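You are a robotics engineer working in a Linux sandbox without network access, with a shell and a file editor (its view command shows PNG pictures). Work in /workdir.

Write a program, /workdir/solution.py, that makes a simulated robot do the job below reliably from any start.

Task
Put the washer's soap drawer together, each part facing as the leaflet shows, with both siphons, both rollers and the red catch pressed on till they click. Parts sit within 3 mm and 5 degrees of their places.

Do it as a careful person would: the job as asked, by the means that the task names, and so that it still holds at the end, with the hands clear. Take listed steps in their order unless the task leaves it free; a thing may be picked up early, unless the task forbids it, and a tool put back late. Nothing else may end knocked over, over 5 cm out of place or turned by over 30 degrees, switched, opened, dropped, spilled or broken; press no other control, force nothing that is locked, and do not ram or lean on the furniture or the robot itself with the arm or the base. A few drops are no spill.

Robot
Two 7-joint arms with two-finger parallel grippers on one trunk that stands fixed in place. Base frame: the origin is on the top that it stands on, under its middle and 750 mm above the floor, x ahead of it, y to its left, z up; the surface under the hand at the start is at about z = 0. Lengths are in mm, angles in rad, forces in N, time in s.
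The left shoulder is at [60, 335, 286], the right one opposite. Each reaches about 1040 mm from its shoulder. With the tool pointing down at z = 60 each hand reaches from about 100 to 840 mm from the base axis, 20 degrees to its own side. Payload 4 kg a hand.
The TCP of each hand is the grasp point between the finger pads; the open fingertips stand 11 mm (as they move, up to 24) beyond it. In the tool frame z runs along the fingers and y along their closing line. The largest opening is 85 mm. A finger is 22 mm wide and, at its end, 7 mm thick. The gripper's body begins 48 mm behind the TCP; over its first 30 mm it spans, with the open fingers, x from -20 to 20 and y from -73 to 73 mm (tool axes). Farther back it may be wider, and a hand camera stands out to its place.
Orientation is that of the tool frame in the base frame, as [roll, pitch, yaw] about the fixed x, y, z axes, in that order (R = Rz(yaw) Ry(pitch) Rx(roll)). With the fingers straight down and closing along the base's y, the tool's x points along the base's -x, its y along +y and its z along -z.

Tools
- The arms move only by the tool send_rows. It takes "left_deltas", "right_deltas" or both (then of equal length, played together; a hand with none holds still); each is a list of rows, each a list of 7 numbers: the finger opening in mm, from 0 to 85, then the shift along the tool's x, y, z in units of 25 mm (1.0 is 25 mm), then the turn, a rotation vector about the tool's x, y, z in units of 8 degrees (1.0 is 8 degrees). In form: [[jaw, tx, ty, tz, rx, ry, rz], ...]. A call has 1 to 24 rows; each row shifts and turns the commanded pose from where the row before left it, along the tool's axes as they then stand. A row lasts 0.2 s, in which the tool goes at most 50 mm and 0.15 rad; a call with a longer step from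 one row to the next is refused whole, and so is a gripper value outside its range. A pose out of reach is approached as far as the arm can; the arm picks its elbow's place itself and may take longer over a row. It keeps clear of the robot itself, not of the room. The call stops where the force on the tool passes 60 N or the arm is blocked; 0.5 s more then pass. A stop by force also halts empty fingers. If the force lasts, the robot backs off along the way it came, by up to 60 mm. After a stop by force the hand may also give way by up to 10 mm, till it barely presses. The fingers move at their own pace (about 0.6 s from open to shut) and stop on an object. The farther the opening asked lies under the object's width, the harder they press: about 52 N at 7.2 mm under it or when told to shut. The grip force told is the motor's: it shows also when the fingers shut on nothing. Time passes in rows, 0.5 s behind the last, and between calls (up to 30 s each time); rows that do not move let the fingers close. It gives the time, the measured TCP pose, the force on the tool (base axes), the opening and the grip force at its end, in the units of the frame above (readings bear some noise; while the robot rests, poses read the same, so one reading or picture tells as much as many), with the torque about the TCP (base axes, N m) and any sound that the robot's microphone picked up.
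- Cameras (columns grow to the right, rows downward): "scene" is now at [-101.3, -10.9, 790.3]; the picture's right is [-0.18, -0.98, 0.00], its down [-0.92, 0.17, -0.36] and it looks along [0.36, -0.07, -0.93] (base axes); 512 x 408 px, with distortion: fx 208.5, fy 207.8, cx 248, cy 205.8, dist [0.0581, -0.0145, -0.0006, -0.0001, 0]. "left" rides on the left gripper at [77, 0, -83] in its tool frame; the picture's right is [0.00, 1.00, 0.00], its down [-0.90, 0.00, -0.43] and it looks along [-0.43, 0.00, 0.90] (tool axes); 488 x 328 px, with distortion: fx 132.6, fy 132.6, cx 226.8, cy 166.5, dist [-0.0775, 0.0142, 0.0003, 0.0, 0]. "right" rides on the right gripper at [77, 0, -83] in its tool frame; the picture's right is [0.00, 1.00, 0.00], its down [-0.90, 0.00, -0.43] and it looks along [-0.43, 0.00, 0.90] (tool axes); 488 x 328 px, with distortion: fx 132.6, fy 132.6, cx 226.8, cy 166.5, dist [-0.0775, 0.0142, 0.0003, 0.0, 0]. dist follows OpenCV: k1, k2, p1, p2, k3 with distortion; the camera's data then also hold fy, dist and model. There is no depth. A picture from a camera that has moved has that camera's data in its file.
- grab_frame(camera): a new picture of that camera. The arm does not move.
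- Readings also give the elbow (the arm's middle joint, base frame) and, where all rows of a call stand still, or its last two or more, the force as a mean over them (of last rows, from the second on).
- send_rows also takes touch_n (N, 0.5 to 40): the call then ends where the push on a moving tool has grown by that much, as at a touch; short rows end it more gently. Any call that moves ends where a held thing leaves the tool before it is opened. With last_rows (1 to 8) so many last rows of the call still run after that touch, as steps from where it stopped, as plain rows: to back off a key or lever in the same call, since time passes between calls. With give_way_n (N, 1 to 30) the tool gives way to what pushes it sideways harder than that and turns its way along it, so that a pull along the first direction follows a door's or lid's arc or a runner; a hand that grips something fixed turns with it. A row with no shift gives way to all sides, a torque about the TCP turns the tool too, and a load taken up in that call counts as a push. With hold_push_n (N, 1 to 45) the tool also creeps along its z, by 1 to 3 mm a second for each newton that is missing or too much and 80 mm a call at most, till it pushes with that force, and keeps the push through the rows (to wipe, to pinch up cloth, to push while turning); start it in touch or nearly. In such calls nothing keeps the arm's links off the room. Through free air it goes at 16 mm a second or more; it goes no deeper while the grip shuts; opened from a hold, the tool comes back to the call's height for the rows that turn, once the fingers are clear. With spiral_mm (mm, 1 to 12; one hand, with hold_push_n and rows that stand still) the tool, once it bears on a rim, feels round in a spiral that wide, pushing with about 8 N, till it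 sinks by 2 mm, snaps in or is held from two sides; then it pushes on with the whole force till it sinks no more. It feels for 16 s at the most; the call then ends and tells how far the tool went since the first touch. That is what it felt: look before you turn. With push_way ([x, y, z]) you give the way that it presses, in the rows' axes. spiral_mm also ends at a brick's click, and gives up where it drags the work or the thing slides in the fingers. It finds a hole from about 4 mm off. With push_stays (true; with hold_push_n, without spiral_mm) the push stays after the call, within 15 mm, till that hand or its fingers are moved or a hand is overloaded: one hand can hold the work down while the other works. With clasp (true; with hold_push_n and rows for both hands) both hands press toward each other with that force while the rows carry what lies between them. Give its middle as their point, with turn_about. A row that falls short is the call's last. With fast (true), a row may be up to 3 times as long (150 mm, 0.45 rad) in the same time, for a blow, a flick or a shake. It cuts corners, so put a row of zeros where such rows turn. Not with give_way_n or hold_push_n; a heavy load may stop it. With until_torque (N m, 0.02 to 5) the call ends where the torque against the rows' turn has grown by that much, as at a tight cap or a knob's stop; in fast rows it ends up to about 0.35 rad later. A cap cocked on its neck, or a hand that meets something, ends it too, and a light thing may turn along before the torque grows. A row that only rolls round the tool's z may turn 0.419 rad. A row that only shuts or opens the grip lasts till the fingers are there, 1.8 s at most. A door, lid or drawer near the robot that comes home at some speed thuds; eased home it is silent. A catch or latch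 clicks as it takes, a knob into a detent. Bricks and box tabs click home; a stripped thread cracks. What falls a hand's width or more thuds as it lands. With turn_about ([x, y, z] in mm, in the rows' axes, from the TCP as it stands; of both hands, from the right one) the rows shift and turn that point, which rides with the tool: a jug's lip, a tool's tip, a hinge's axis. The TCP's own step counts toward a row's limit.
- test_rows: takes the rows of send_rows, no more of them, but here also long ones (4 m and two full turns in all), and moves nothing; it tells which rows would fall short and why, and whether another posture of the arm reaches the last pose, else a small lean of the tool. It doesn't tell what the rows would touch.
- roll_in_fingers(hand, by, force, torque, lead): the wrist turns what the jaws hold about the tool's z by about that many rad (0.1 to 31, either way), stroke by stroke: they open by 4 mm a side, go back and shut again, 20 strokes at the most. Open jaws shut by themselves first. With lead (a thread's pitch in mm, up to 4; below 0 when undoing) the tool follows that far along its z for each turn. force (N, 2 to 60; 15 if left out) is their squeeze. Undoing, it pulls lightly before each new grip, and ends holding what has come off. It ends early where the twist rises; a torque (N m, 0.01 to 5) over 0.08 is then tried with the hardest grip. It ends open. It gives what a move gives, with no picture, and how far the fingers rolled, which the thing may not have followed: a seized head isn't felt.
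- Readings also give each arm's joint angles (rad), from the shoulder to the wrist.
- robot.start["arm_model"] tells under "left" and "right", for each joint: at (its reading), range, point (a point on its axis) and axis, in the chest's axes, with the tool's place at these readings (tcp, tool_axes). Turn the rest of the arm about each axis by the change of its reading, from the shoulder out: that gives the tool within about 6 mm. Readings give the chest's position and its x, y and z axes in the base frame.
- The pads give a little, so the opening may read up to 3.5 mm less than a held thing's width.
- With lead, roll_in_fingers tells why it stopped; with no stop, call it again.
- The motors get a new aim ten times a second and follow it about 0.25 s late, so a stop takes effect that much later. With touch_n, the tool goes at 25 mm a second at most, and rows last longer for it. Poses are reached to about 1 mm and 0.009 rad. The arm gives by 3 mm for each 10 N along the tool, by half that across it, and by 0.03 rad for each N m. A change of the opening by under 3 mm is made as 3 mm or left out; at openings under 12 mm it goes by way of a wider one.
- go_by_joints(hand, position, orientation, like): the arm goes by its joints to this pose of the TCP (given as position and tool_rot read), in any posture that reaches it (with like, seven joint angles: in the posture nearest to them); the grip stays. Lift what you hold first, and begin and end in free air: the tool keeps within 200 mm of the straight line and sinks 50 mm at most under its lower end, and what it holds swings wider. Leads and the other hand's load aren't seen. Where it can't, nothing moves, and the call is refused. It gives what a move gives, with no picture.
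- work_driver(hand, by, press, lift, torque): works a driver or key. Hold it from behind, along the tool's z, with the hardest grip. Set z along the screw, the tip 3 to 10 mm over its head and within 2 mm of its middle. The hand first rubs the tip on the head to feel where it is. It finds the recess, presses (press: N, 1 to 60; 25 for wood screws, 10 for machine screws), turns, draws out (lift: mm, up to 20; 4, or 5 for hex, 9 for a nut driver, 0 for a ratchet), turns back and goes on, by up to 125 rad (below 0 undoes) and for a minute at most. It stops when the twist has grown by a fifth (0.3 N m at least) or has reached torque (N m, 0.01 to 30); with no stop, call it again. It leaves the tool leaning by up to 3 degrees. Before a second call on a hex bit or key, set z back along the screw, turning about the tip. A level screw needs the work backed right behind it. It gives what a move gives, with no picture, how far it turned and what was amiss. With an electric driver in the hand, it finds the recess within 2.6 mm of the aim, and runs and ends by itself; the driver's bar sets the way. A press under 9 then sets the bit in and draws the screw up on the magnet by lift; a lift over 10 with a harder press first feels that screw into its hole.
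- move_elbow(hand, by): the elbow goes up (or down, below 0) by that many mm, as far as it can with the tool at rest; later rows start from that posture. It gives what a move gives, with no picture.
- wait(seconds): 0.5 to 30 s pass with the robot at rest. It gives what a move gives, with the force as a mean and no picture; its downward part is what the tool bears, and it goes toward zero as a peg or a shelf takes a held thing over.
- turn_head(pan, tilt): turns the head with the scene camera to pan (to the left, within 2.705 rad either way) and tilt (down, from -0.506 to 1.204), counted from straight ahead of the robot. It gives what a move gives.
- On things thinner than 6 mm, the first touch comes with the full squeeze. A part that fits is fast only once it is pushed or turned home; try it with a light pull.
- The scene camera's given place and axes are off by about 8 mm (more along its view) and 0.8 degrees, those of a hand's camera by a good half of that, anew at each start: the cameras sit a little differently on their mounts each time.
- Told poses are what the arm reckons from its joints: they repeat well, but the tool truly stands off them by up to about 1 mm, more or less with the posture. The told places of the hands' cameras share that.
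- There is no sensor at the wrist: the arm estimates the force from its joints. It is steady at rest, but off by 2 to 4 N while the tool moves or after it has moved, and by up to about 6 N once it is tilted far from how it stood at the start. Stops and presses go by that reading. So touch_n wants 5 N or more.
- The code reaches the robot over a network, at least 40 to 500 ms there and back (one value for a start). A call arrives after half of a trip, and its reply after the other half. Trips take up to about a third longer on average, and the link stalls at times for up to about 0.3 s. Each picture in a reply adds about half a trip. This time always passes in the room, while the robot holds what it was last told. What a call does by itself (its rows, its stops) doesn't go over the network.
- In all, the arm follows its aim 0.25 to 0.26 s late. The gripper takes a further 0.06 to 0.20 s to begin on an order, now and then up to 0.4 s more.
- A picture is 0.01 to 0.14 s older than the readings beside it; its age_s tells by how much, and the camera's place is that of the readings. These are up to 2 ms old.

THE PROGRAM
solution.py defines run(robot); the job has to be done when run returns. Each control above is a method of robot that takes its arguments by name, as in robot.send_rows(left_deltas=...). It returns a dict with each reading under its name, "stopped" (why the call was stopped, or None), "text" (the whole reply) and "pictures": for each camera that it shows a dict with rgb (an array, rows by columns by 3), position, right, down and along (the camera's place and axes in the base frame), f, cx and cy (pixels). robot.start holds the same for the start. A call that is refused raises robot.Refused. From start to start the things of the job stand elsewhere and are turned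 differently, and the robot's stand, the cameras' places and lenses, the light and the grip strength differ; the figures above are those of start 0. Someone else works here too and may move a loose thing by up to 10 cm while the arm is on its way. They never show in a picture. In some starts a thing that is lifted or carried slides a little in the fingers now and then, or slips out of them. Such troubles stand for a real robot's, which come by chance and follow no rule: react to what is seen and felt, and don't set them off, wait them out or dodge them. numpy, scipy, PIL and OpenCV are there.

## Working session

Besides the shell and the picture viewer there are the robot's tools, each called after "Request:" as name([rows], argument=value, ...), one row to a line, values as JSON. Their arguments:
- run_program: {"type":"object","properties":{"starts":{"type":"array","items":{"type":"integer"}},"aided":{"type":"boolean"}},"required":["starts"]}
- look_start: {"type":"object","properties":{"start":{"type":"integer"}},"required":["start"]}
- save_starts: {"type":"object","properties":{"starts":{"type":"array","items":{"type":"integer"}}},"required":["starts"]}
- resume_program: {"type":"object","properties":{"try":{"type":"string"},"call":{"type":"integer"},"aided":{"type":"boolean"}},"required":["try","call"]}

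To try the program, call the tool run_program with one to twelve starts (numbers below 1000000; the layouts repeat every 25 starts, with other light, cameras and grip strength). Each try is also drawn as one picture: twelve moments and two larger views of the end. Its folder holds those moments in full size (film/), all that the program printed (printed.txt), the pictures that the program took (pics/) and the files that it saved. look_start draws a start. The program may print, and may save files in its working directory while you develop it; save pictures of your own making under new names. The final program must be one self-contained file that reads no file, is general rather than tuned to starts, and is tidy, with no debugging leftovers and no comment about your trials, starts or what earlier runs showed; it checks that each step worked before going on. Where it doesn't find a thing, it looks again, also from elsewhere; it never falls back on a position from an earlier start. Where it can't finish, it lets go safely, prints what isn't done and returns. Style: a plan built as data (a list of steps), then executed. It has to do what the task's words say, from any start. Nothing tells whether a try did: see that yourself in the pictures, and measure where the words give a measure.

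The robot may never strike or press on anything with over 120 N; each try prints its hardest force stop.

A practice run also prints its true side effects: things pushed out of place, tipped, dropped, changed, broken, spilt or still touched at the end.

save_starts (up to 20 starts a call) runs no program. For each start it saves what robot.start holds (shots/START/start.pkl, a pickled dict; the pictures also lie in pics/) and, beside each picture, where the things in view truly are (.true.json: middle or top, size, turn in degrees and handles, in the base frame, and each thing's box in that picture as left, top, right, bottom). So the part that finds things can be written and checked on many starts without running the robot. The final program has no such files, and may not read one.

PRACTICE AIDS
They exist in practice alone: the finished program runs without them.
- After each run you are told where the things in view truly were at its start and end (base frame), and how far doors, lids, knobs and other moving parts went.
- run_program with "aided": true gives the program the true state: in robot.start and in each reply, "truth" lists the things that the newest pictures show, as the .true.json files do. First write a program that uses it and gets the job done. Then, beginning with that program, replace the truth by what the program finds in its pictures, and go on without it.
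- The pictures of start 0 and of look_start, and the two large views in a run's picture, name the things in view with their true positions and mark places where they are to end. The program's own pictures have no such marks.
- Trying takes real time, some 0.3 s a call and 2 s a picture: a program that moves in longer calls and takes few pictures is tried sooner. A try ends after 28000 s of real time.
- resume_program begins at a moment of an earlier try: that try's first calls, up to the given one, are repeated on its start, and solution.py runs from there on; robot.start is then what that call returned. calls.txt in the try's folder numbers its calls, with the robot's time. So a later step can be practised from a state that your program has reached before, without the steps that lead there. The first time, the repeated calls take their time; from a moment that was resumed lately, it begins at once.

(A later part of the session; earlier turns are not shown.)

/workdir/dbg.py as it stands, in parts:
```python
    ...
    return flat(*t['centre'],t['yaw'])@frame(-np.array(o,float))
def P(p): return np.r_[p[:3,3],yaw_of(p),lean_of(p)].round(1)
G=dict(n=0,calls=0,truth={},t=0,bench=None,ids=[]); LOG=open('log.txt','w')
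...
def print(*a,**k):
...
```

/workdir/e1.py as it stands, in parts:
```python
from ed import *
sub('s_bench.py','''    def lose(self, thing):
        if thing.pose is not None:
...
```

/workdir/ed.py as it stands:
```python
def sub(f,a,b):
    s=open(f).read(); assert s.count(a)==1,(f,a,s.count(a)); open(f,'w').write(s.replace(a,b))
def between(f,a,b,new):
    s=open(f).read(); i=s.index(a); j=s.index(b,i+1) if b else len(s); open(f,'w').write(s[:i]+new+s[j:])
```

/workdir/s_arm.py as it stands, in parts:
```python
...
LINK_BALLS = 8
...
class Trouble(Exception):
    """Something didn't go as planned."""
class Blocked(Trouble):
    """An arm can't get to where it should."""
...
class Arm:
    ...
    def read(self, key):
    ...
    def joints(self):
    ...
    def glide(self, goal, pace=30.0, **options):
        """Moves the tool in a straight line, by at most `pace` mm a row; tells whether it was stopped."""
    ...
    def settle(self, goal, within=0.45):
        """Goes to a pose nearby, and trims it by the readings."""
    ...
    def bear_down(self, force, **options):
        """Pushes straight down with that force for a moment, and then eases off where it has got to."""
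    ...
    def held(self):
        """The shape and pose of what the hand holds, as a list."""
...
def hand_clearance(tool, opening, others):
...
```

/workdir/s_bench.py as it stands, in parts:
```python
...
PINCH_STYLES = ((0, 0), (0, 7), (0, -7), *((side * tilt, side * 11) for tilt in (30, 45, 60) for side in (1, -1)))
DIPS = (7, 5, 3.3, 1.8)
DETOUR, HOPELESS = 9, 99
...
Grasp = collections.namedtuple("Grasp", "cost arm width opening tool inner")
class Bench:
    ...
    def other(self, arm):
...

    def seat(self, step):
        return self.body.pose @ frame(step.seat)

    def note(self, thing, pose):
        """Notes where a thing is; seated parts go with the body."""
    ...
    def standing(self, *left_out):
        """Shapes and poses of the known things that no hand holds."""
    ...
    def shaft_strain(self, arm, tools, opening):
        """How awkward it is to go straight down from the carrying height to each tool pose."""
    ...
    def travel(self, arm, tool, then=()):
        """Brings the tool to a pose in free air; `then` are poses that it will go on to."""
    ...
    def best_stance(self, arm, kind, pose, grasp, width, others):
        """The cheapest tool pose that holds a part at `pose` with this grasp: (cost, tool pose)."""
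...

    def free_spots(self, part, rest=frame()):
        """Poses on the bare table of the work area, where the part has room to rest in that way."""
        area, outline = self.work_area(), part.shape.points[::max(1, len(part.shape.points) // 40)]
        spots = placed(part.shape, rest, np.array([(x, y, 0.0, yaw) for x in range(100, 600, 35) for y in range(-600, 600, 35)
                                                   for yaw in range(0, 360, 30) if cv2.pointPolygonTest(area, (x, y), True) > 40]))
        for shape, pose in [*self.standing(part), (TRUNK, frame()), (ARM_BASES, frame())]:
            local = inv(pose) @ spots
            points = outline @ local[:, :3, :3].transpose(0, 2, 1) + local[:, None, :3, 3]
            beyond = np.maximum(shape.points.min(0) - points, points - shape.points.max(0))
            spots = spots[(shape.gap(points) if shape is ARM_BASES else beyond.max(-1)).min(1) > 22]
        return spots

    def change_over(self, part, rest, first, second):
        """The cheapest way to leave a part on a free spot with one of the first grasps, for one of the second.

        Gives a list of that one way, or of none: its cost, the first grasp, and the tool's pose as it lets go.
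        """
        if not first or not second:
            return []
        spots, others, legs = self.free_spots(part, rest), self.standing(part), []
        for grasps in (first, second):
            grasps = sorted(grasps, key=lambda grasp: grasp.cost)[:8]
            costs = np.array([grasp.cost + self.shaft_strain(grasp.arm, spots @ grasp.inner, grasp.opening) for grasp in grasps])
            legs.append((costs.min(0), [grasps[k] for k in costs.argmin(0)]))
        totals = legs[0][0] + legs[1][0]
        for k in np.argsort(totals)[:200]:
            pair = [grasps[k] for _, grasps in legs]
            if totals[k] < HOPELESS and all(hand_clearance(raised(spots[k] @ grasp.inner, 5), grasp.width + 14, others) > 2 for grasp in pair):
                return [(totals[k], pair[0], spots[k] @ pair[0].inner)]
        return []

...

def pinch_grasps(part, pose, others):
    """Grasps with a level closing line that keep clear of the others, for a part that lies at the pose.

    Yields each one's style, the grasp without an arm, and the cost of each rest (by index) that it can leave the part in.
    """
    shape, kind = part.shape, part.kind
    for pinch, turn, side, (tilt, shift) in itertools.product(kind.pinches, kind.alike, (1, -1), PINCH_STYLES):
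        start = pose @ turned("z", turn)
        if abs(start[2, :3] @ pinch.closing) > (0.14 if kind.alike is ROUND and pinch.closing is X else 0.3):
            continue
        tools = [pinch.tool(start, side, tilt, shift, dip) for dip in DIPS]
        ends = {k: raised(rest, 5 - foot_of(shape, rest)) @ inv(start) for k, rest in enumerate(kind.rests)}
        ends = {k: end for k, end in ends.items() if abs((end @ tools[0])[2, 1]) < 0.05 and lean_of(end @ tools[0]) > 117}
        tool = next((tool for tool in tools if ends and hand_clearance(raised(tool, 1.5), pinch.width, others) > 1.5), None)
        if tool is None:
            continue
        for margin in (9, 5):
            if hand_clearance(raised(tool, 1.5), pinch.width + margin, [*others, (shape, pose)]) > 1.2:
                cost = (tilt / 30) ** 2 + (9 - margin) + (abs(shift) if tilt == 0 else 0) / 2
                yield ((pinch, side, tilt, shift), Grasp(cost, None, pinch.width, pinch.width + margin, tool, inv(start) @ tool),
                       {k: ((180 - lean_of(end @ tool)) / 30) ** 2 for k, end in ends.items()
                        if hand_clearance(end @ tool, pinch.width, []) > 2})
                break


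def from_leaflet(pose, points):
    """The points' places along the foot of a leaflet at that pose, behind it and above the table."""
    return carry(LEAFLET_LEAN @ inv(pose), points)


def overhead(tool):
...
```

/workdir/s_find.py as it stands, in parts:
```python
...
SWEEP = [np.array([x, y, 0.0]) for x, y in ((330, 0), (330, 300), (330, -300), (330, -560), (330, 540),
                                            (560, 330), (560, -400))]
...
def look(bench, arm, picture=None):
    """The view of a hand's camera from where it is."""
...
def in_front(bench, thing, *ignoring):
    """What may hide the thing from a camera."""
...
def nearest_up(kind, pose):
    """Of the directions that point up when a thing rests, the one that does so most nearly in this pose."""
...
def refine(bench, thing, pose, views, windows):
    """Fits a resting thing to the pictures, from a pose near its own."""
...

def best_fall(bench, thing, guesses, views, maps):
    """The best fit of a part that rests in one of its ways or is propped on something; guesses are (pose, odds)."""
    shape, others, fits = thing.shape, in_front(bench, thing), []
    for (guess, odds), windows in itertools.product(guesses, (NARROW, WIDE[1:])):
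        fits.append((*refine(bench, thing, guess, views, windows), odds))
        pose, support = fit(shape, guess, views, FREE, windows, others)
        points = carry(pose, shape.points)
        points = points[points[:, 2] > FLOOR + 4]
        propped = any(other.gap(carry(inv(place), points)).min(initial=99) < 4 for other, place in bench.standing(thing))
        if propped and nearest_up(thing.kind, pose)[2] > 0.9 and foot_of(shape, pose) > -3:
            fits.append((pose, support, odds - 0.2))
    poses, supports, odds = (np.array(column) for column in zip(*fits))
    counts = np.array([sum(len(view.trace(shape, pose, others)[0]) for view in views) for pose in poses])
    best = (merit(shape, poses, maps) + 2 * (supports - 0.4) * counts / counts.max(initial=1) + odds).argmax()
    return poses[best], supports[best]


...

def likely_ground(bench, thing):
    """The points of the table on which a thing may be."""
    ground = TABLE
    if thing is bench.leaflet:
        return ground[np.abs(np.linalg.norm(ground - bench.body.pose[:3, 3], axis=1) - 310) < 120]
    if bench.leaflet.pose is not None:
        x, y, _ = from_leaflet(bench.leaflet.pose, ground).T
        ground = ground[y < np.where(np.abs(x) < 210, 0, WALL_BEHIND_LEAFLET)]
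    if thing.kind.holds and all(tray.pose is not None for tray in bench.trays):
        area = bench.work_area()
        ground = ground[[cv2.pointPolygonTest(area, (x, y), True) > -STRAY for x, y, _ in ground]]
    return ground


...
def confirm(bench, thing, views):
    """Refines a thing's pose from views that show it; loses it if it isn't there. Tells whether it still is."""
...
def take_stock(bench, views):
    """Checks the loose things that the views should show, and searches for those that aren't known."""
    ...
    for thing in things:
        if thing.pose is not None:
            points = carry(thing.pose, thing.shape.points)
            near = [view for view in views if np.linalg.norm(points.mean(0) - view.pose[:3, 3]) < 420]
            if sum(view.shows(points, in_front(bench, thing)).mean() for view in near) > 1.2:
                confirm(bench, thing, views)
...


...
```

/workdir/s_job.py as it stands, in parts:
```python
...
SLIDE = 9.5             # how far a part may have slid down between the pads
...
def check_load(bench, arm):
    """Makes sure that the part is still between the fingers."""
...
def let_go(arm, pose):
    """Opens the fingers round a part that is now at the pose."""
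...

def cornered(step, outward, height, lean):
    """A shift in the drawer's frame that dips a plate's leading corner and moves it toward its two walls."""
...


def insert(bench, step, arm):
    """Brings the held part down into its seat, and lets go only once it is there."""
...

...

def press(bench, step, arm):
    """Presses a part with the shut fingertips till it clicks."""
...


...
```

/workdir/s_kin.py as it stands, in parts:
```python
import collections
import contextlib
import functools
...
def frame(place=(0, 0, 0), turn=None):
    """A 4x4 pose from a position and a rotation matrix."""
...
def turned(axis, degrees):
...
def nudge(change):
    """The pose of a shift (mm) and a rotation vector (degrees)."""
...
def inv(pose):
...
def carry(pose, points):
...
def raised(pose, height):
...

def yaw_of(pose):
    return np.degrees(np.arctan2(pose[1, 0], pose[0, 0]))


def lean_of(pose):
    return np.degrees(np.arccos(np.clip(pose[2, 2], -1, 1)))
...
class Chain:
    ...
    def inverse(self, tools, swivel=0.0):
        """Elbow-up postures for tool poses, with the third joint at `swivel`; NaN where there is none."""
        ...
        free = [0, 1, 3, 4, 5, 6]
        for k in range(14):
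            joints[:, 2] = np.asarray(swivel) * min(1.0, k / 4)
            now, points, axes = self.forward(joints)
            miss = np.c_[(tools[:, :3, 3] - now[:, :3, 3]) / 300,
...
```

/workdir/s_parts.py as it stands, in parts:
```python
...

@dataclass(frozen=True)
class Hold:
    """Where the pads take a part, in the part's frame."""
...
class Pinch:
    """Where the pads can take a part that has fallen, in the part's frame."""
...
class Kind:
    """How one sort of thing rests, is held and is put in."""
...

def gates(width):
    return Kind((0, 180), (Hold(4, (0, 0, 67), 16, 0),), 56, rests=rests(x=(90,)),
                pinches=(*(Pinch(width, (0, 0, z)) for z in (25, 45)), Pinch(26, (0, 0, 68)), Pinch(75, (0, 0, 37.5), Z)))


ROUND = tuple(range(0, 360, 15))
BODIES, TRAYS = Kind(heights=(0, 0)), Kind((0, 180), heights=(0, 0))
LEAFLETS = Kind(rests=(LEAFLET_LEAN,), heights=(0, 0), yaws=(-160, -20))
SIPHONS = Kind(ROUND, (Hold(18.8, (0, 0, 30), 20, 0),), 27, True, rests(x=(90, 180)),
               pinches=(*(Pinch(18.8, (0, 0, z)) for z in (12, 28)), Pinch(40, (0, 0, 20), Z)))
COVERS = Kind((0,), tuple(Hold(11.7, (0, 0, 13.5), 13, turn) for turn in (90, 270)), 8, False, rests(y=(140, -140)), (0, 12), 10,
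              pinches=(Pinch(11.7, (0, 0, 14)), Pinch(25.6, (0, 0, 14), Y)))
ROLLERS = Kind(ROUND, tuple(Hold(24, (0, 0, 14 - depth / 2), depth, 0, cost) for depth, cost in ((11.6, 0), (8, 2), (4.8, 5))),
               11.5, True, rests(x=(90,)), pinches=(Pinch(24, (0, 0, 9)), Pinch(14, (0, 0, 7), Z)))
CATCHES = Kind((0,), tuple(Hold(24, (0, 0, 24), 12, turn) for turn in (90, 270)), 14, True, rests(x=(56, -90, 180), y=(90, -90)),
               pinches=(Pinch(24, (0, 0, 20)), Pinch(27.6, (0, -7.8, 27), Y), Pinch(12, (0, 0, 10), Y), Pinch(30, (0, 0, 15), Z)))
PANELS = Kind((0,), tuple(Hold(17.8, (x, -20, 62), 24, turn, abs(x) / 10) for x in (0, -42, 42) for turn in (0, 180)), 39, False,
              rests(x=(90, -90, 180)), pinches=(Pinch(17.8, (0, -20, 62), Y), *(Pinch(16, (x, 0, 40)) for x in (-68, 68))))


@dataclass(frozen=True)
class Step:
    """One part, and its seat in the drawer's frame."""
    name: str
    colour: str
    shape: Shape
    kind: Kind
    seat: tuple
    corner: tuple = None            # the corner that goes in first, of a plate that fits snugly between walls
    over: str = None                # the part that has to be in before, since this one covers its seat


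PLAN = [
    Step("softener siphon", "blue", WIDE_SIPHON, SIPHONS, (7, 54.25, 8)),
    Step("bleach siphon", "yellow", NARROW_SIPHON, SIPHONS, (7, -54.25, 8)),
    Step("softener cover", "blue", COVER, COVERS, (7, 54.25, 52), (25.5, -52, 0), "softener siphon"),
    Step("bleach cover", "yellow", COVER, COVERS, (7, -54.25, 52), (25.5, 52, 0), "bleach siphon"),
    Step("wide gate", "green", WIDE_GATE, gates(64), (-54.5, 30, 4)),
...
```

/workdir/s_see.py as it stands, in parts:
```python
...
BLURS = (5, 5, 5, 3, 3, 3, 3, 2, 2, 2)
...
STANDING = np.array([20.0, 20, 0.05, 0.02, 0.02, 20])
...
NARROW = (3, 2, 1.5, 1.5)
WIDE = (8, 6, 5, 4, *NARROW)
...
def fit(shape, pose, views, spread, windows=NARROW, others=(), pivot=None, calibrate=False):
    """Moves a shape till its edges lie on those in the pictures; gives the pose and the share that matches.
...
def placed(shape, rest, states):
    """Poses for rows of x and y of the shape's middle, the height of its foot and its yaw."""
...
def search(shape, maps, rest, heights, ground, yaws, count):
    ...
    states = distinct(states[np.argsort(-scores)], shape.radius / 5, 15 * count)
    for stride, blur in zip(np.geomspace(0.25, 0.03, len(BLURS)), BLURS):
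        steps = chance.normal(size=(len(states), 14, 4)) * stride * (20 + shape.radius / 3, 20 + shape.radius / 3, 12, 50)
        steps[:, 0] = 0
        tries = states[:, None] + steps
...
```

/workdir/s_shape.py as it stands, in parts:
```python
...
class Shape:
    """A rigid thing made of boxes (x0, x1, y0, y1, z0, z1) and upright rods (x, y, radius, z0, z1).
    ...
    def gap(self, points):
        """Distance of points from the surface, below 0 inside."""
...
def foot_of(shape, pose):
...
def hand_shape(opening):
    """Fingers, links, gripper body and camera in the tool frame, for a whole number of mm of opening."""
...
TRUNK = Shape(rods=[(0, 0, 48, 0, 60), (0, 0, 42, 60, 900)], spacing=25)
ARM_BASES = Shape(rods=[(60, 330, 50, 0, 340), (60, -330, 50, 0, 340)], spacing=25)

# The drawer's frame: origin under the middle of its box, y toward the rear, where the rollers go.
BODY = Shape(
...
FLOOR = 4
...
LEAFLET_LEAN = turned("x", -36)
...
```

```bash
cd /workdir; python - <<'EOF'
from ed import *
sub('s_bench.py','''    def seat(self, step):
        return''','''    def seat(self, step):
        if self.body.pose is None:
            raise Trouble("the drawer body is out of sight")
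        return''')
sub('s_bench.py','''        if not first or not second:
            return []
        spots, others, legs = self.free_spots(part, rest), self.standing(part), []
''','''        spots, others, legs = self.free_spots(part, rest), self.standing(part), []
        if not (first and second and len(spots)):
            return []
''')
EOF
cat s_kin.py s_shape.py s_see.py s_parts.py s_arm.py s_bench.py s_find.py s_job.py > all.py
python - <<'EOF'
import ast,re,collections
src=open('/workdir/all.py').read(); t=ast.parse(src)
names=collections.Counter(re.findall(r'[A-Za-z_]\w*',re.sub(r'""".*?"""|#.*?\n','\n',src,flags=re.S)))
defs=set()
for n in ast.walk(t):
    if isinstance(n,(ast.FunctionDef,ast.ClassDef)): defs.add(n.name)
    if isinstance(n,ast.Name) and isinstance(n.ctx,ast.Store): defs.add(n.id)
    if isinstance(n,ast.Attribute) and isinstance(n.ctx,ast.Store): defs.add(n.attr)
    if isinstance(n,ast.arg): defs.add(n.arg)
print([d for d in defs if names[d]<2])
L=src.split('\n'); print(len(L),[(w,sum(len(l)>w for l in L)) for w in (110,120,130,140)])
EOF
grep -n "swivel" all.py; awk 'length>120 {print FILENAME":"FNR": "$0}' s_*.py | cut -c1-200
```

```text
['run', 'yaw_of']
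1767 [(110, 93), (120, 34), (130, 7), (140, 1)]
107:    def inverse(self, tools, swivel=0.0):
108:        """Elbow-up postures for tool poses, with the third joint at `swivel`; NaN where there is none."""
126:            joints[:, 2] = np.asarray(swivel) * min(1.0, k / 4)
s_bench.py:58:         gaps = [centres[..., 2], TRUNK.gap(centres), ARM_BASES.gap(centres) + 999 * (np.arange(len(radii)) < LINK_BALLS)]
s_bench.py:76:         cost = sum((np.maximum(0, short) / scale) ** 2 for short, scale in ((0.3 - slack, 0.15), (50 - room, 18), (230 - crossing, 25)))
s_bench.py:166:         corners = [carry(thing.pose, thing.shape.points) for thing in (self.body, self.leaflet, *self.trays) if thing.pose is not None]
s_bench.py:173:         spots = placed(part.shape, rest, np.array([(x, y, 0.0, yaw) for x in range(100, 600, 35) for y in range(-600, 600, 35)
s_bench.py:174:                                                    for yaw in range(0, 360, 30) if cv2.pointPolygonTest(area, (x, y), True) > 40]))
s_bench.py:192:             costs = np.array([grasp.cost + self.shaft_strain(grasp.arm, spots @ grasp.inner, grasp.opening) for grasp in grasps])
s_bench.py:197:             if totals[k] < HOPELESS and all(hand_clearance(raised(spots[k] @ grasp.inner, 5), grasp.width + 14, others) > 2 for grasp in pair):
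s_bench.py:211:         """Like best_carry, for a part that lies anyhow: it goes to a free spot, as near to upright as the hand turns it."""
s_bench.py:236:     Yields each one's style, the grasp without an arm, and the cost of each rest (by index) that it can leave the part in.
s_bench.py:245:         ends = {k: end for k, end in ends.items() if abs((end @ tools[0])[2, 1]) < 0.05 and lean_of(end @ tools[0]) > 117}
s_bench.py:246:         tool = next((tool for tool in tools if ends and hand_clearance(raised(tool, 1.5), pinch.width, others) > 1.5), None)
s_bench.py:252:                 yield ((pinch, side, tilt, shift), Grasp(cost, None, pinch.width, pinch.width + margin, tool, inv(start) @ tool),
s_find.py:53:     return [*bench.standing(thing, *bench.trays, *ignoring), *(held for arm in bench.arms if arm.load is not thing for held in arm.held())]
s_find.py:84:     return max(((pose @ turned("z", turn))[:3, :3] @ rest[2, :3] for rest in kind.rests for turn in kind.alike), key=lambda up: up[2])
s_find.py:104:     spread = STANDING if thing.upset else np.array([20, 20, 0.05 + np.ptp(kind.heights) ** 2 / 32, kind.lean, kind.lean, 20])
s_find.py:107:     pose, support = fit(thing.shape, pose, views, spread, windows, in_front(bench, thing), frame(carry(pose, thing.shape.middle)))
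s_find.py:119:         propped = any(other.gap(carry(inv(place), points)).min(initial=99) < 4 for other, place in bench.standing(thing))
s_find.py:169:         poses = [pose for pose in poses if (np.abs(from_leaflet(pose, bench.body.pose[:3, 3]) + (0, 220, 0)) < 150).all()]
s_find.py:176:         pose, support = best_fall(bench, thing, guesses + ([] if thing.pose is None else [(thing.pose, 0.1)]), views, maps)
s_find.py:189:     pose, support = max((refine(bench, thing, thing.pose, views, windows) for windows in (NARROW, WIDE)), key=lambda fit: fit[1])
s_find.py:228:     """Looks for a thing where it last was and all over the table; then, for a part, once more as one that has fallen."""
s_find.py:229:     places = SWEEP if thing.last is None else [thing.last, *sorted(SWEEP, key=lambda place: np.linalg.norm(place - thing.last))]
s_job.py:140:     return frame(corner + (sx * outward, sy * outward, height)) @ nudge(lean * np.array([0, 0, 0, -4 * sy, 7 * sx, 0])) @ frame(-corner)
s_kin.py:112:         upper, fore, hand = corner[3, 2] - corner[1, 2], corner[5, 2] - corner[3, 2], straight[0][0, 2, 3] - corner[5, 2]
s_parts.py:33:         """The tool's pose on the part, with the pads' ends `dip` under the place; it leans and shifts in their plane."""
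s_parts.py:61:                 pinches=(*(Pinch(width, (0, 0, z)) for z in (25, 45)), Pinch(26, (0, 0, 68)), Pinch(75, (0, 0, 37.5), Z)))
s_parts.py:69: COVERS = Kind((0,), tuple(Hold(11.7, (0, 0, 13.5), 13, turn) for turn in (90, 270)), 8, False, rests(y=(140, -140)), (0, 12), 10,
s_parts.py:71: ROLLERS = Kind(ROUND, tuple(Hold(24, (0, 0, 14 - depth / 2), depth, 0, cost) for depth, cost in ((11.6, 0), (8, 2), (4.8, 5))),
s_parts.py:73: CATCHES = Kind((0,), tuple(Hold(24, (0, 0, 24), 12, turn) for turn in (90, 270)), 14, True, rests(x=(56, -90, 180), y=(90, -90)),
s_parts.py:74:                pinches=(Pinch(24, (0, 0, 20)), Pinch(27.6, (0, -7.8, 27), Y), Pinch(12, (0, 0, 10), Y), Pinch(30, (0, 0, 15), Z)))
s_parts.py:75: PANELS = Kind((0,), tuple(Hold(17.8, (x, -20, 62), 24, turn, abs(x) / 10) for x in (0, -42, 42) for turn in (0, 180)), 39, False,
s_parts.py:76:               rests(x=(90, -90, 180)), pinches=(Pinch(17.8, (0, -20, 62), Y), *(Pinch(16, (x, 0, 40)) for x in (-68, 68))))
s_see.py:109:         for shape, pose in [(hand_shape(round(self.opening)), self.tool), (TRUNK, frame()), (ARM_BASES, frame()), *others]:
s_see.py:283:         steps = chance.normal(size=(len(states), 14, 4)) * stride * (20 + shape.radius / 3, 20 + shape.radius / 3, 12, 50)
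```

```bash
cd /workdir; python - <<'EOF'
from ed import *
# kinematics
sub('s_kin.py','''def yaw_of(pose):
    return np.degrees(np.arctan2(pose[1, 0], pose[0, 0]))


''','')
sub('dbg.py','def P(p):','def yaw_of(pose): return np.degrees(np.arctan2(pose[1, 0], pose[0, 0]))\ndef P(p):')
sub('ov.py','def P(p):','def yaw_of(pose): return np.degrees(np.arctan2(pose[1, 0], pose[0, 0]))\ndef P(p):')
sub('s_kin.py','import collections\n','''"""Puts a washer's soap drawer together, with two arms and their hand cameras.

PLAN lists the parts and their seats in the order of fitting. For each step the part is found by fitting its shape to
pictures, picked up, lowered into its seat by touch, pressed till it clicks if it should, and then looked at again.
A part that has been moved or dropped is searched for, stood up if need be, and fitted anew.

Lengths are in mm and forces in N; joint angles are in rad, other angles in degrees. Poses are 4x4 matrices.
"""
import collections
''')
sub('s_kin.py','def inverse(self, tools, swivel=0.0):','def inverse(self, tools):')
sub('s_kin.py','with the third joint at `swivel`; NaN','with the third joint at zero; NaN')
sub('s_kin.py','''        for k in range(14):
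            joints[:, 2] = np.asarray(swivel) * min(1.0, k / 4)
''','''        for _ in range(14):
''')
sub('s_kin.py','''        upper, fore, hand = corner[3, 2] - corner[1, 2], corner[5, 2] - corner[3, 2], straight[0][0, 2, 3] - corner[5, 2]
''','''        upper, fore, hand = np.diff([*corner[[1, 3, 5], 2], straight[0][0, 2, 3]])
''')
# seeing
sub('s_see.py','''        for shape, pose in [(hand_shape(round(self.opening)), self.tool), (TRUNK, frame()), (ARM_BASES, frame()), *others]:
''','''        for shape, pose in [(hand_shape(round(self.opening)), self.tool), *FIXTURES, *others]:
''')
sub('s_shape.py','''ARM_BASES = Shape(rods=[(60, 330, 50, 0, 340), (60, -330, 50, 0, 340)], spacing=25)
''','''ARM_BASES = Shape(rods=[(60, 330, 50, 0, 340), (60, -330, 50, 0, 340)], spacing=25)
FIXTURES = ((TRUNK, frame()), (ARM_BASES, frame()))
''')
sub('s_see.py','''    for stride, blur in zip(np.geomspace(0.25, 0.03, len(BLURS)), BLURS):
        steps = chance.normal(size=(len(states), 14, 4)) * stride * (20 + shape.radius / 3, 20 + shape.radius / 3, 12, 50)
''','''    scales = (20 + shape.radius / 3, 20 + shape.radius / 3, 12, 50)
    for stride, blur in zip(np.geomspace(0.25, 0.03, len(BLURS)), BLURS):
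        steps = chance.normal(size=(len(states), 14, 4)) * stride * scales
''')
# parts
sub('s_parts.py','''"""The tool's pose on the part, with the pads' ends `dip` under the place; it leans and shifts in their plane."""''',
 '''"""The tool's pose with the pads' ends `dip` under the place; it leans and shifts in their plane."""''')
between('s_parts.py','def gates(width)','@dataclass(frozen=True)\nclass Step','''def gates(width):
    return Kind(
        alike=(0, 180), entry=56, holds=(Hold(4, (0, 0, 67), 16, 0),), rests=rests(x=(90,)),
        pinches=(*(Pinch(width, (0, 0, z)) for z in (25, 45)), Pinch(26, (0, 0, 68)), Pinch(75, (0, 0, 37.5), Z)))


ROUND = tuple(range(0, 360, 15))
BODIES = Kind(heights=(0, 0))
TRAYS = Kind(alike=(0, 180), heights=(0, 0))
LEAFLETS = Kind(rests=(LEAFLET_LEAN,), heights=(0, 0), yaws=(-160, -20))
SIPHONS = Kind(
    alike=ROUND, entry=27, clicks=True, holds=(Hold(18.8, (0, 0, 30), 20, 0),), rests=rests(x=(90, 180)),
    pinches=(*(Pinch(18.8, (0, 0, z)) for z in (12, 28)), Pinch(40, (0, 0, 20), Z)))
COVERS = Kind(
    entry=8, holds=tuple(Hold(11.7, (0, 0, 13.5), 13, turn) for turn in (90, 270)),
    rests=rests(y=(140, -140)), heights=(0, 12), lean=10,
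    pinches=(Pinch(11.7, (0, 0, 14)), Pinch(25.6, (0, 0, 14), Y)))
ROLLERS = Kind(
    alike=ROUND, entry=11.5, clicks=True, rests=rests(x=(90,)),
    holds=tuple(Hold(24, (0, 0, 14 - depth / 2), depth, 0, cost) for depth, cost in ((11.6, 0), (8, 2), (4.8, 5))),
    pinches=(Pinch(24, (0, 0, 9)), Pinch(14, (0, 0, 7), Z)))
CATCHES = Kind(
    entry=14, clicks=True, holds=tuple(Hold(24, (0, 0, 24), 12, turn) for turn in (90, 270)),
    rests=rests(x=(56, -90, 180), y=(90, -90)),
    pinches=(Pinch(24, (0, 0, 20)), Pinch(27.6, (0, -7.8, 27), Y), Pinch(12, (0, 0, 10), Y), Pinch(30, (0, 0, 15), Z)))
PANELS = Kind(
    entry=39, holds=tuple(Hold(17.8, (x, -20, 62), 24, turn, abs(x) / 10) for x in (0, -42, 42) for turn in (0, 180)),
    rests=rests(x=(90, -90, 180)),
    pinches=(Pinch(17.8, (0, -20, 62), Y), *(Pinch(16, (x, 0, 40)) for x in (-68, 68))))


''')
# bench
sub('s_bench.py','''        gaps = [centres[..., 2], TRUNK.gap(centres), ARM_BASES.gap(centres) + 999 * (np.arange(len(radii)) < LINK_BALLS)]
''','''        on_links = np.arange(len(radii)) < LINK_BALLS
        gaps = [centres[..., 2], TRUNK.gap(centres), ARM_BASES.gap(centres) + 999 * on_links]
''')
sub('s_bench.py','''        cost = sum((np.maximum(0, short) / scale) ** 2 for short, scale in ((0.3 - slack, 0.15), (50 - room, 18), (230 - crossing, 25)))
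''','''        cost = sum(np.maximum(0, want) ** 2 for want in ((0.3 - slack) / 0.15, (50 - room) / 18, (230 - crossing) / 25))
''')
sub('s_bench.py','''        corners = [carry(thing.pose, thing.shape.points) for thing in (self.body, self.leaflet, *self.trays) if thing.pose is not None]
        corners = np.concatenate([*corners, ARM_BASES.points])
''','''        things = [thing for thing in (self.body, self.leaflet, *self.trays) if thing.pose is not None]
        corners = np.concatenate([*(carry(thing.pose, thing.shape.points) for thing in things), ARM_BASES.points])
''')
sub('s_bench.py','''    def free_spots(self, part, rest=frame()):''','''    def free_spots(self, part, rest):''')
sub('s_bench.py','''        spots = placed(part.shape, rest, np.array([(x, y, 0.0, yaw) for x in range(100, 600, 35) for y in range(-600, 600, 35)
                                                   for yaw in range(0, 360, 30) if cv2.pointPolygonTest(area, (x, y), True) > 40]))
        for shape, pose in [*self.standing(part), (TRUNK, frame()), (ARM_BASES, frame())]:
''','''        grid = itertools.product(range(100, 600, 35), range(-600, 600, 35))
        places = [place for place in grid if cv2.pointPolygonTest(area, place, True) > 40]
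        states = [(x, y, 0.0, yaw) for x, y in places for yaw in range(0, 360, 30)]
        spots = placed(part.shape, rest, np.reshape(states, (-1, 4)))
        for shape, pose in [*self.standing(part), *FIXTURES]:
''')
sub('s_bench.py','''            costs = np.array([grasp.cost + self.shaft_strain(grasp.arm, spots @ grasp.inner, grasp.opening) for grasp in grasps])
''','''            costs = np.array([grasp.cost + self.shaft_strain(grasp.arm, spots @ grasp.inner, grasp.opening)
                              for grasp in grasps])
''')
sub('s_bench.py','''            if totals[k] < HOPELESS and all(hand_clearance(raised(spots[k] @ grasp.inner, 5), grasp.width + 14, others) > 2 for grasp in pair):
''','''            gaps = (hand_clearance(raised(spots[k] @ grasp.inner, 5), grasp.width + 14, others) for grasp in pair)
            if totals[k] < HOPELESS and all(gap > 2 for gap in gaps):
''')
sub('s_bench.py','''"""Like best_carry, for a part that lies anyhow: it goes to a free spot, as near to upright as the hand turns it."""''',
 '''"""Like best_carry, for a part that lies anyhow: it goes to a free spot, turned toward upright."""''')
between('s_bench.py','def pinch_grasps','def from_leaflet','''def pinch_grasps(part, pose, others):
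    """Grasps with a level closing line that keep clear of the others, for a part that lies at the pose.

    Yields each one's style, the grasp without an arm, and the cost of each rest (by index) that it can lead to.
    """
    shape, kind = part.shape, part.kind
    for pinch, turn, side, (tilt, shift) in itertools.product(kind.pinches, kind.alike, (1, -1), PINCH_STYLES):
        start = pose @ turned("z", turn)
        if abs(start[2, :3] @ pinch.closing) > (0.14 if kind.alike is ROUND and pinch.closing is X else 0.3):
            continue
        tools = [pinch.tool(start, side, tilt, shift, dip) for dip in DIPS]
        ends = {k: raised(rest, 5 - foot_of(shape, rest)) @ inv(start) for k, rest in enumerate(kind.rests)}
        ends = {k: end for k, end in ends.items()
                if abs((end @ tools[0])[2, 1]) < 0.05 and lean_of(end @ tools[0]) > 117}
        clear = (tool for tool in tools if hand_clearance(raised(tool, 1.5), pinch.width, others) > 1.5)
        tool = next(clear, None) if ends else None
        if tool is None:
            continue
        for margin in (9, 5):
            if hand_clearance(raised(tool, 1.5), pinch.width + margin, [*others, (shape, pose)]) > 1.2:
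                cost = (tilt / 30) ** 2 + (9 - margin) + (abs(shift) if tilt == 0 else 0) / 2
                grasp = Grasp(cost, None, pinch.width, pinch.width + margin, tool, inv(start) @ tool)
                costs = {k: ((180 - lean_of(end @ tool)) / 30) ** 2 for k, end in ends.items()
                         if hand_clearance(end @ tool, pinch.width, []) > 2}
                yield (pinch, side, tilt, shift), grasp, costs
                break


''')
# finding
sub('s_find.py','''    return [*bench.standing(thing, *bench.trays, *ignoring), *(held for arm in bench.arms if arm.load is not thing for held in arm.held())]
''','''    in_hands = [held for arm in bench.arms if arm.load is not thing for held in arm.held()]
    return bench.standing(thing, *bench.trays, *ignoring) + in_hands
''')
sub('s_find.py','''    return max(((pose @ turned("z", turn))[:3, :3] @ rest[2, :3] for rest in kind.rests for turn in kind.alike), key=lambda up: up[2])
''','''    ups = [(pose @ turned("z", turn))[:3, :3] @ rest[2, :3] for rest in kind.rests for turn in kind.alike]
    return max(ups, key=lambda up: up[2])
''')
sub('s_find.py','''    spread = STANDING if thing.upset else np.array([20, 20, 0.05 + np.ptp(kind.heights) ** 2 / 32, kind.lean, kind.lean, 20])
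''','''    usual = np.array([20, 20, 0.05 + np.ptp(kind.heights) ** 2 / 32, kind.lean, kind.lean, 20])
    spread, pivot = STANDING if thing.upset else usual, frame(carry(pose, thing.shape.middle))
''')
sub('s_find.py','in_front(bench, thing), frame(carry(pose, thing.shape.middle)))','in_front(bench, thing), pivot)')
sub('s_find.py','''        points = carry(pose, shape.points)
        points = points[points[:, 2] > FLOOR + 4]
        propped = any(other.gap(carry(inv(place), points)).min(initial=99) < 4 for other, place in bench.standing(thing))
        if propped and nearest_up(thing.kind, pose)[2] > 0.9 and foot_of(shape, pose) > -3:
''','''        if propped(bench, thing, pose) and nearest_up(thing.kind, pose)[2] > 0.9 and foot_of(shape, pose) > -3:
''')
sub('s_find.py','''def best_fall(''','''def propped(bench, thing, pose):
    """Whether a thing in this pose touches another one, well above the table."""
    points = carry(pose, thing.shape.points)
    points = points[points[:, 2] > FLOOR + 4]
    return any(other.gap(carry(inv(place), points)).min(initial=99) < 4 for other, place in bench.standing(thing))


def best_fall(''')
sub('s_find.py','''        poses = [pose for pose in poses if (np.abs(from_leaflet(pose, bench.body.pose[:3, 3]) + (0, 220, 0)) < 150).all()]
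''','''        poses = [pose for pose in poses if faces(pose, bench.body.pose[:3, 3])]
''')
sub('s_find.py','''def likely_ground(''','''def faces(pose, place):
    """Whether a leaflet at this pose has the place in front of it."""
    aside, behind, _ = from_leaflet(pose, place)
    return abs(aside) < 180 and behind < -70


def likely_ground(''')
sub('s_find.py','''        pose, support = best_fall(bench, thing, guesses + ([] if thing.pose is None else [(thing.pose, 0.1)]), views, maps)
''','''        if thing.pose is not None:
            guesses.append((thing.pose, 0.1))
        pose, support = best_fall(bench, thing, guesses, views, maps)
''')
sub('s_find.py','''    pose, support = max((refine(bench, thing, thing.pose, views, windows) for windows in (NARROW, WIDE)), key=lambda fit: fit[1])
''','''    fits = [refine(bench, thing, thing.pose, views, windows) for windows in (NARROW, WIDE)]
    pose, support = max(fits, key=lambda fitted: fitted[1])
''')
sub('s_find.py','''    """Looks for a thing where it last was and all over the table; then, for a part, once more as one that has fallen."""
    places = SWEEP if thing.last is None else [thing.last, *sorted(SWEEP, key=lambda place: np.linalg.norm(place - thing.last))]
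''','''    """Looks for a thing where it last was and all over the table, and then once more, in case it has fallen."""
    places = SWEEP
    if thing.last is not None:
        places = sorted([thing.last, *SWEEP], key=lambda place: np.linalg.norm(place - thing.last))
''')
sub('s_job.py','''    return frame(corner + (sx * outward, sy * outward, height)) @ nudge(lean * np.array([0, 0, 0, -4 * sy, 7 * sx, 0])) @ frame(-corner)
''','''    dipped = nudge(lean * np.array([0, 0, 0, -4 * sy, 7 * sx, 0]))
    return frame(corner + (sx * outward, sy * outward, height)) @ dipped @ frame(-corner)
''')
EOF
awk 'length>120 {print FILENAME":"FNR": "$0}' s_*.py | cut -c1-200
cat > mkf.sh <<'EOF'
cat s_kin.py s_shape.py s_see.py s_parts.py s_arm.py s_bench.py s_find.py s_job.py > solution.py
EOF
sh mkf.sh; python -c "import solution"; cat f7.py | head -30
```

```text
from fell import *
import sys,ov,os
cache=pickle.load(open('f7.pkl','rb')) if os.path.exists('f7.pkl') else {}
def located(c):
    bench,step,thing,views,t=setup(c,'near') or setup(c,'far'); thing.pose=None; thing.upset=True
    if 'roller' in c[1]:
        o=[u for u in views[0].d['truth'] if 'roller' in u['name'] and np.linalg.norm(u['centre']-c[5])>9]
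        for p in bench.parts.values():
            if p is not thing and 'roller' in p.name and p.pose is None and o: p.pose=tp(o[0])
    key=c[0]+c[1]
    if key not in cache:
        locate(bench,thing,views); cache[key]=thing.pose; pickle.dump(cache,open('f7.pkl','wb'))
    thing.pose=cache[key]
    return bench,step,thing,views,t
if __name__=='__main__':
  for pat in sys.argv[1:]:
    c=[c for c in cases() if re.fullmatch(pat,c[0][9:]+' '+c[1])][0]
    b,step,part,views,t=located(c); kind=part.kind; others=b.standing(part)
    print(pat,P(part.pose).round(),'top dir',part.pose[:3,2].round(1))
    pinch=kind.pinches[0 if 'catch' not in pat or c[6]==56 else 1]
    turn=min(kind.alike,key=lambda a:abs((part.pose@turned('z',a))[2,:3]@pinch.closing)); pose=part.pose@turned('z',turn)
    for side,tilt in itertools.product((1,-1),PINCH_TILTS):
        tool=pinch.tool(pose,side,tilt,1.8 if 'gate' in pat else 7); up=-tool[:3,2]@pose[:3,2]
        if tilt and up<0: continue
        J=[a.chain.inverse(tool)[0] for a in b.arms]
        print(f" side {side:2} tilt {tilt:3} strain",[round(float(b.shaft_strain(a,tool[None],30)[0]),1) for a in b.arms],'slack',[round(float(a.chain.slack(j)),2) for a,j in zip(b.arms,J)],'room',[round(float(b.room(a,j[None],things=False,opening=30)[0])) for a,j in zip(b.arms,J)],'clear',[(i,round(g)) for i,o in enumerate([*others,(part.shape,part.pose)]) if (g:=hand_clearance(raised(tool,1.5),pinch.width+9,[o]))<1.3][:3])
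  print(b.arms[0].chain.limits.T)
```

```bash
cd /workdir; python - <<'EOF'
from ed import *
between('s_job.py','def insert(','def press(','''def wedge_in(arm, step, seated):
    """Feels how high a plate is in the fingers, dips its leading corner between the walls and lays it down.

    `seated` gives the tool's pose for a shift of the part from its seat, in the drawer's frame.
    """
    entry = step.kind.entry
    arm.glide(seated(approach(step, entry - 5)), 5, touch_n=10)
    arm.grasp = raised(arm.grasp, np.clip(arm.tool[2, 3] - seated()[2, 3] - entry, -2, SLIDE))
    arm.glide(seated(approach(step, entry + 4)))
    arm.settle(seated(cornered(step, -2.5, entry + 3, 1)))
    for stage in ((-2.5, 4.5, 1), (2.5, 4.5, 1), (2, 2, 0.4), (1.5, -3, 0)):
        if arm.glide(seated(cornered(step, *stage)), 5, touch_n=7):
            break


def lower_in(arm, step, seated):
    """Lowers a part straight into its seat, and feels round for the way in if it lands on a rim."""
    arm.settle(seated(approach(step, step.kind.entry + SLIDE)))
    arm.glide(seated(approach(step, -3)), 5, touch_n=7)
    if arm.tool[2, 3] - seated()[2, 3] > SLIDE:
        arm.bear_down(10, spiral_mm=2.5)


def insert(bench, step, arm):
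    """Brings the held part down into its seat, and lets go only once it is there."""
    kind = step.kind
    _, tool = bench.best_stance(arm, kind, bench.seat(step), arm.grasp, arm.width, bench.standing())
    if tool is None:
        raise Blocked(arm, "it can't reach the seat with this grasp")
    home = inv(bench.body.pose) @ tool @ inv(arm.grasp)

    def seated(shift=frame()):
        return bench.body.pose @ shift @ home @ arm.grasp

    bench.travel(arm, overhead(tool), [tool])
    for above in (kind.entry + SLIDE + 7, kind.entry + SLIDE):
        check_load(bench, arm)
        if not confirm(bench, bench.body, [look(bench, arm)]):
            raise Trouble("the drawer body isn't where it was seen")
        if arm.glide(seated(approach(step, above)), touch_n=10):
            raise Trouble("something is in the way of its seat")
    arm.clicked = False
    (wedge_in if step.corner else lower_in)(arm, step, seated)
    check_load(bench, arm)
    if arm.tool[2, 3] - seated()[2, 3] > (2.8 if step.corner else SLIDE) and not arm.clicked:
        raise Trouble("it doesn't go in")
    if kind.clicks:
        arm.bear_down(min(40, 0.8 * arm.read("grip_force")))
    let_go(arm, bench.seat(step))
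    bench.seated.append(step)
    arm.glide(raised(arm.tool, 30), 10)


''')
sub('s_job.py','''def cornered(''','''def approach(step, height):
    """A shift in the drawer's frame to that height above the seat; a plate comes down partly over a wall."""
    return frame((5 * np.sign(step.corner[0]) if step.corner else 0, 0, height))


def cornered(''')
EOF
sh mkf.sh; python -c "import solution"; ls runs/026_start23 | grep -v snap_; ls runs/026_start23/pics | head -5; tail -3 runs/026_start23/calls.txt
```

```text
calls.txt
film
film.png
log.txt
pics
printed.txt
solution.py
000_left.json
000_left.png
000_right.json
000_right.png
000_scene.json
306 621.2 s grab_frame
307 622.3 s grab_frame
308 622.4 s grab_frame
```

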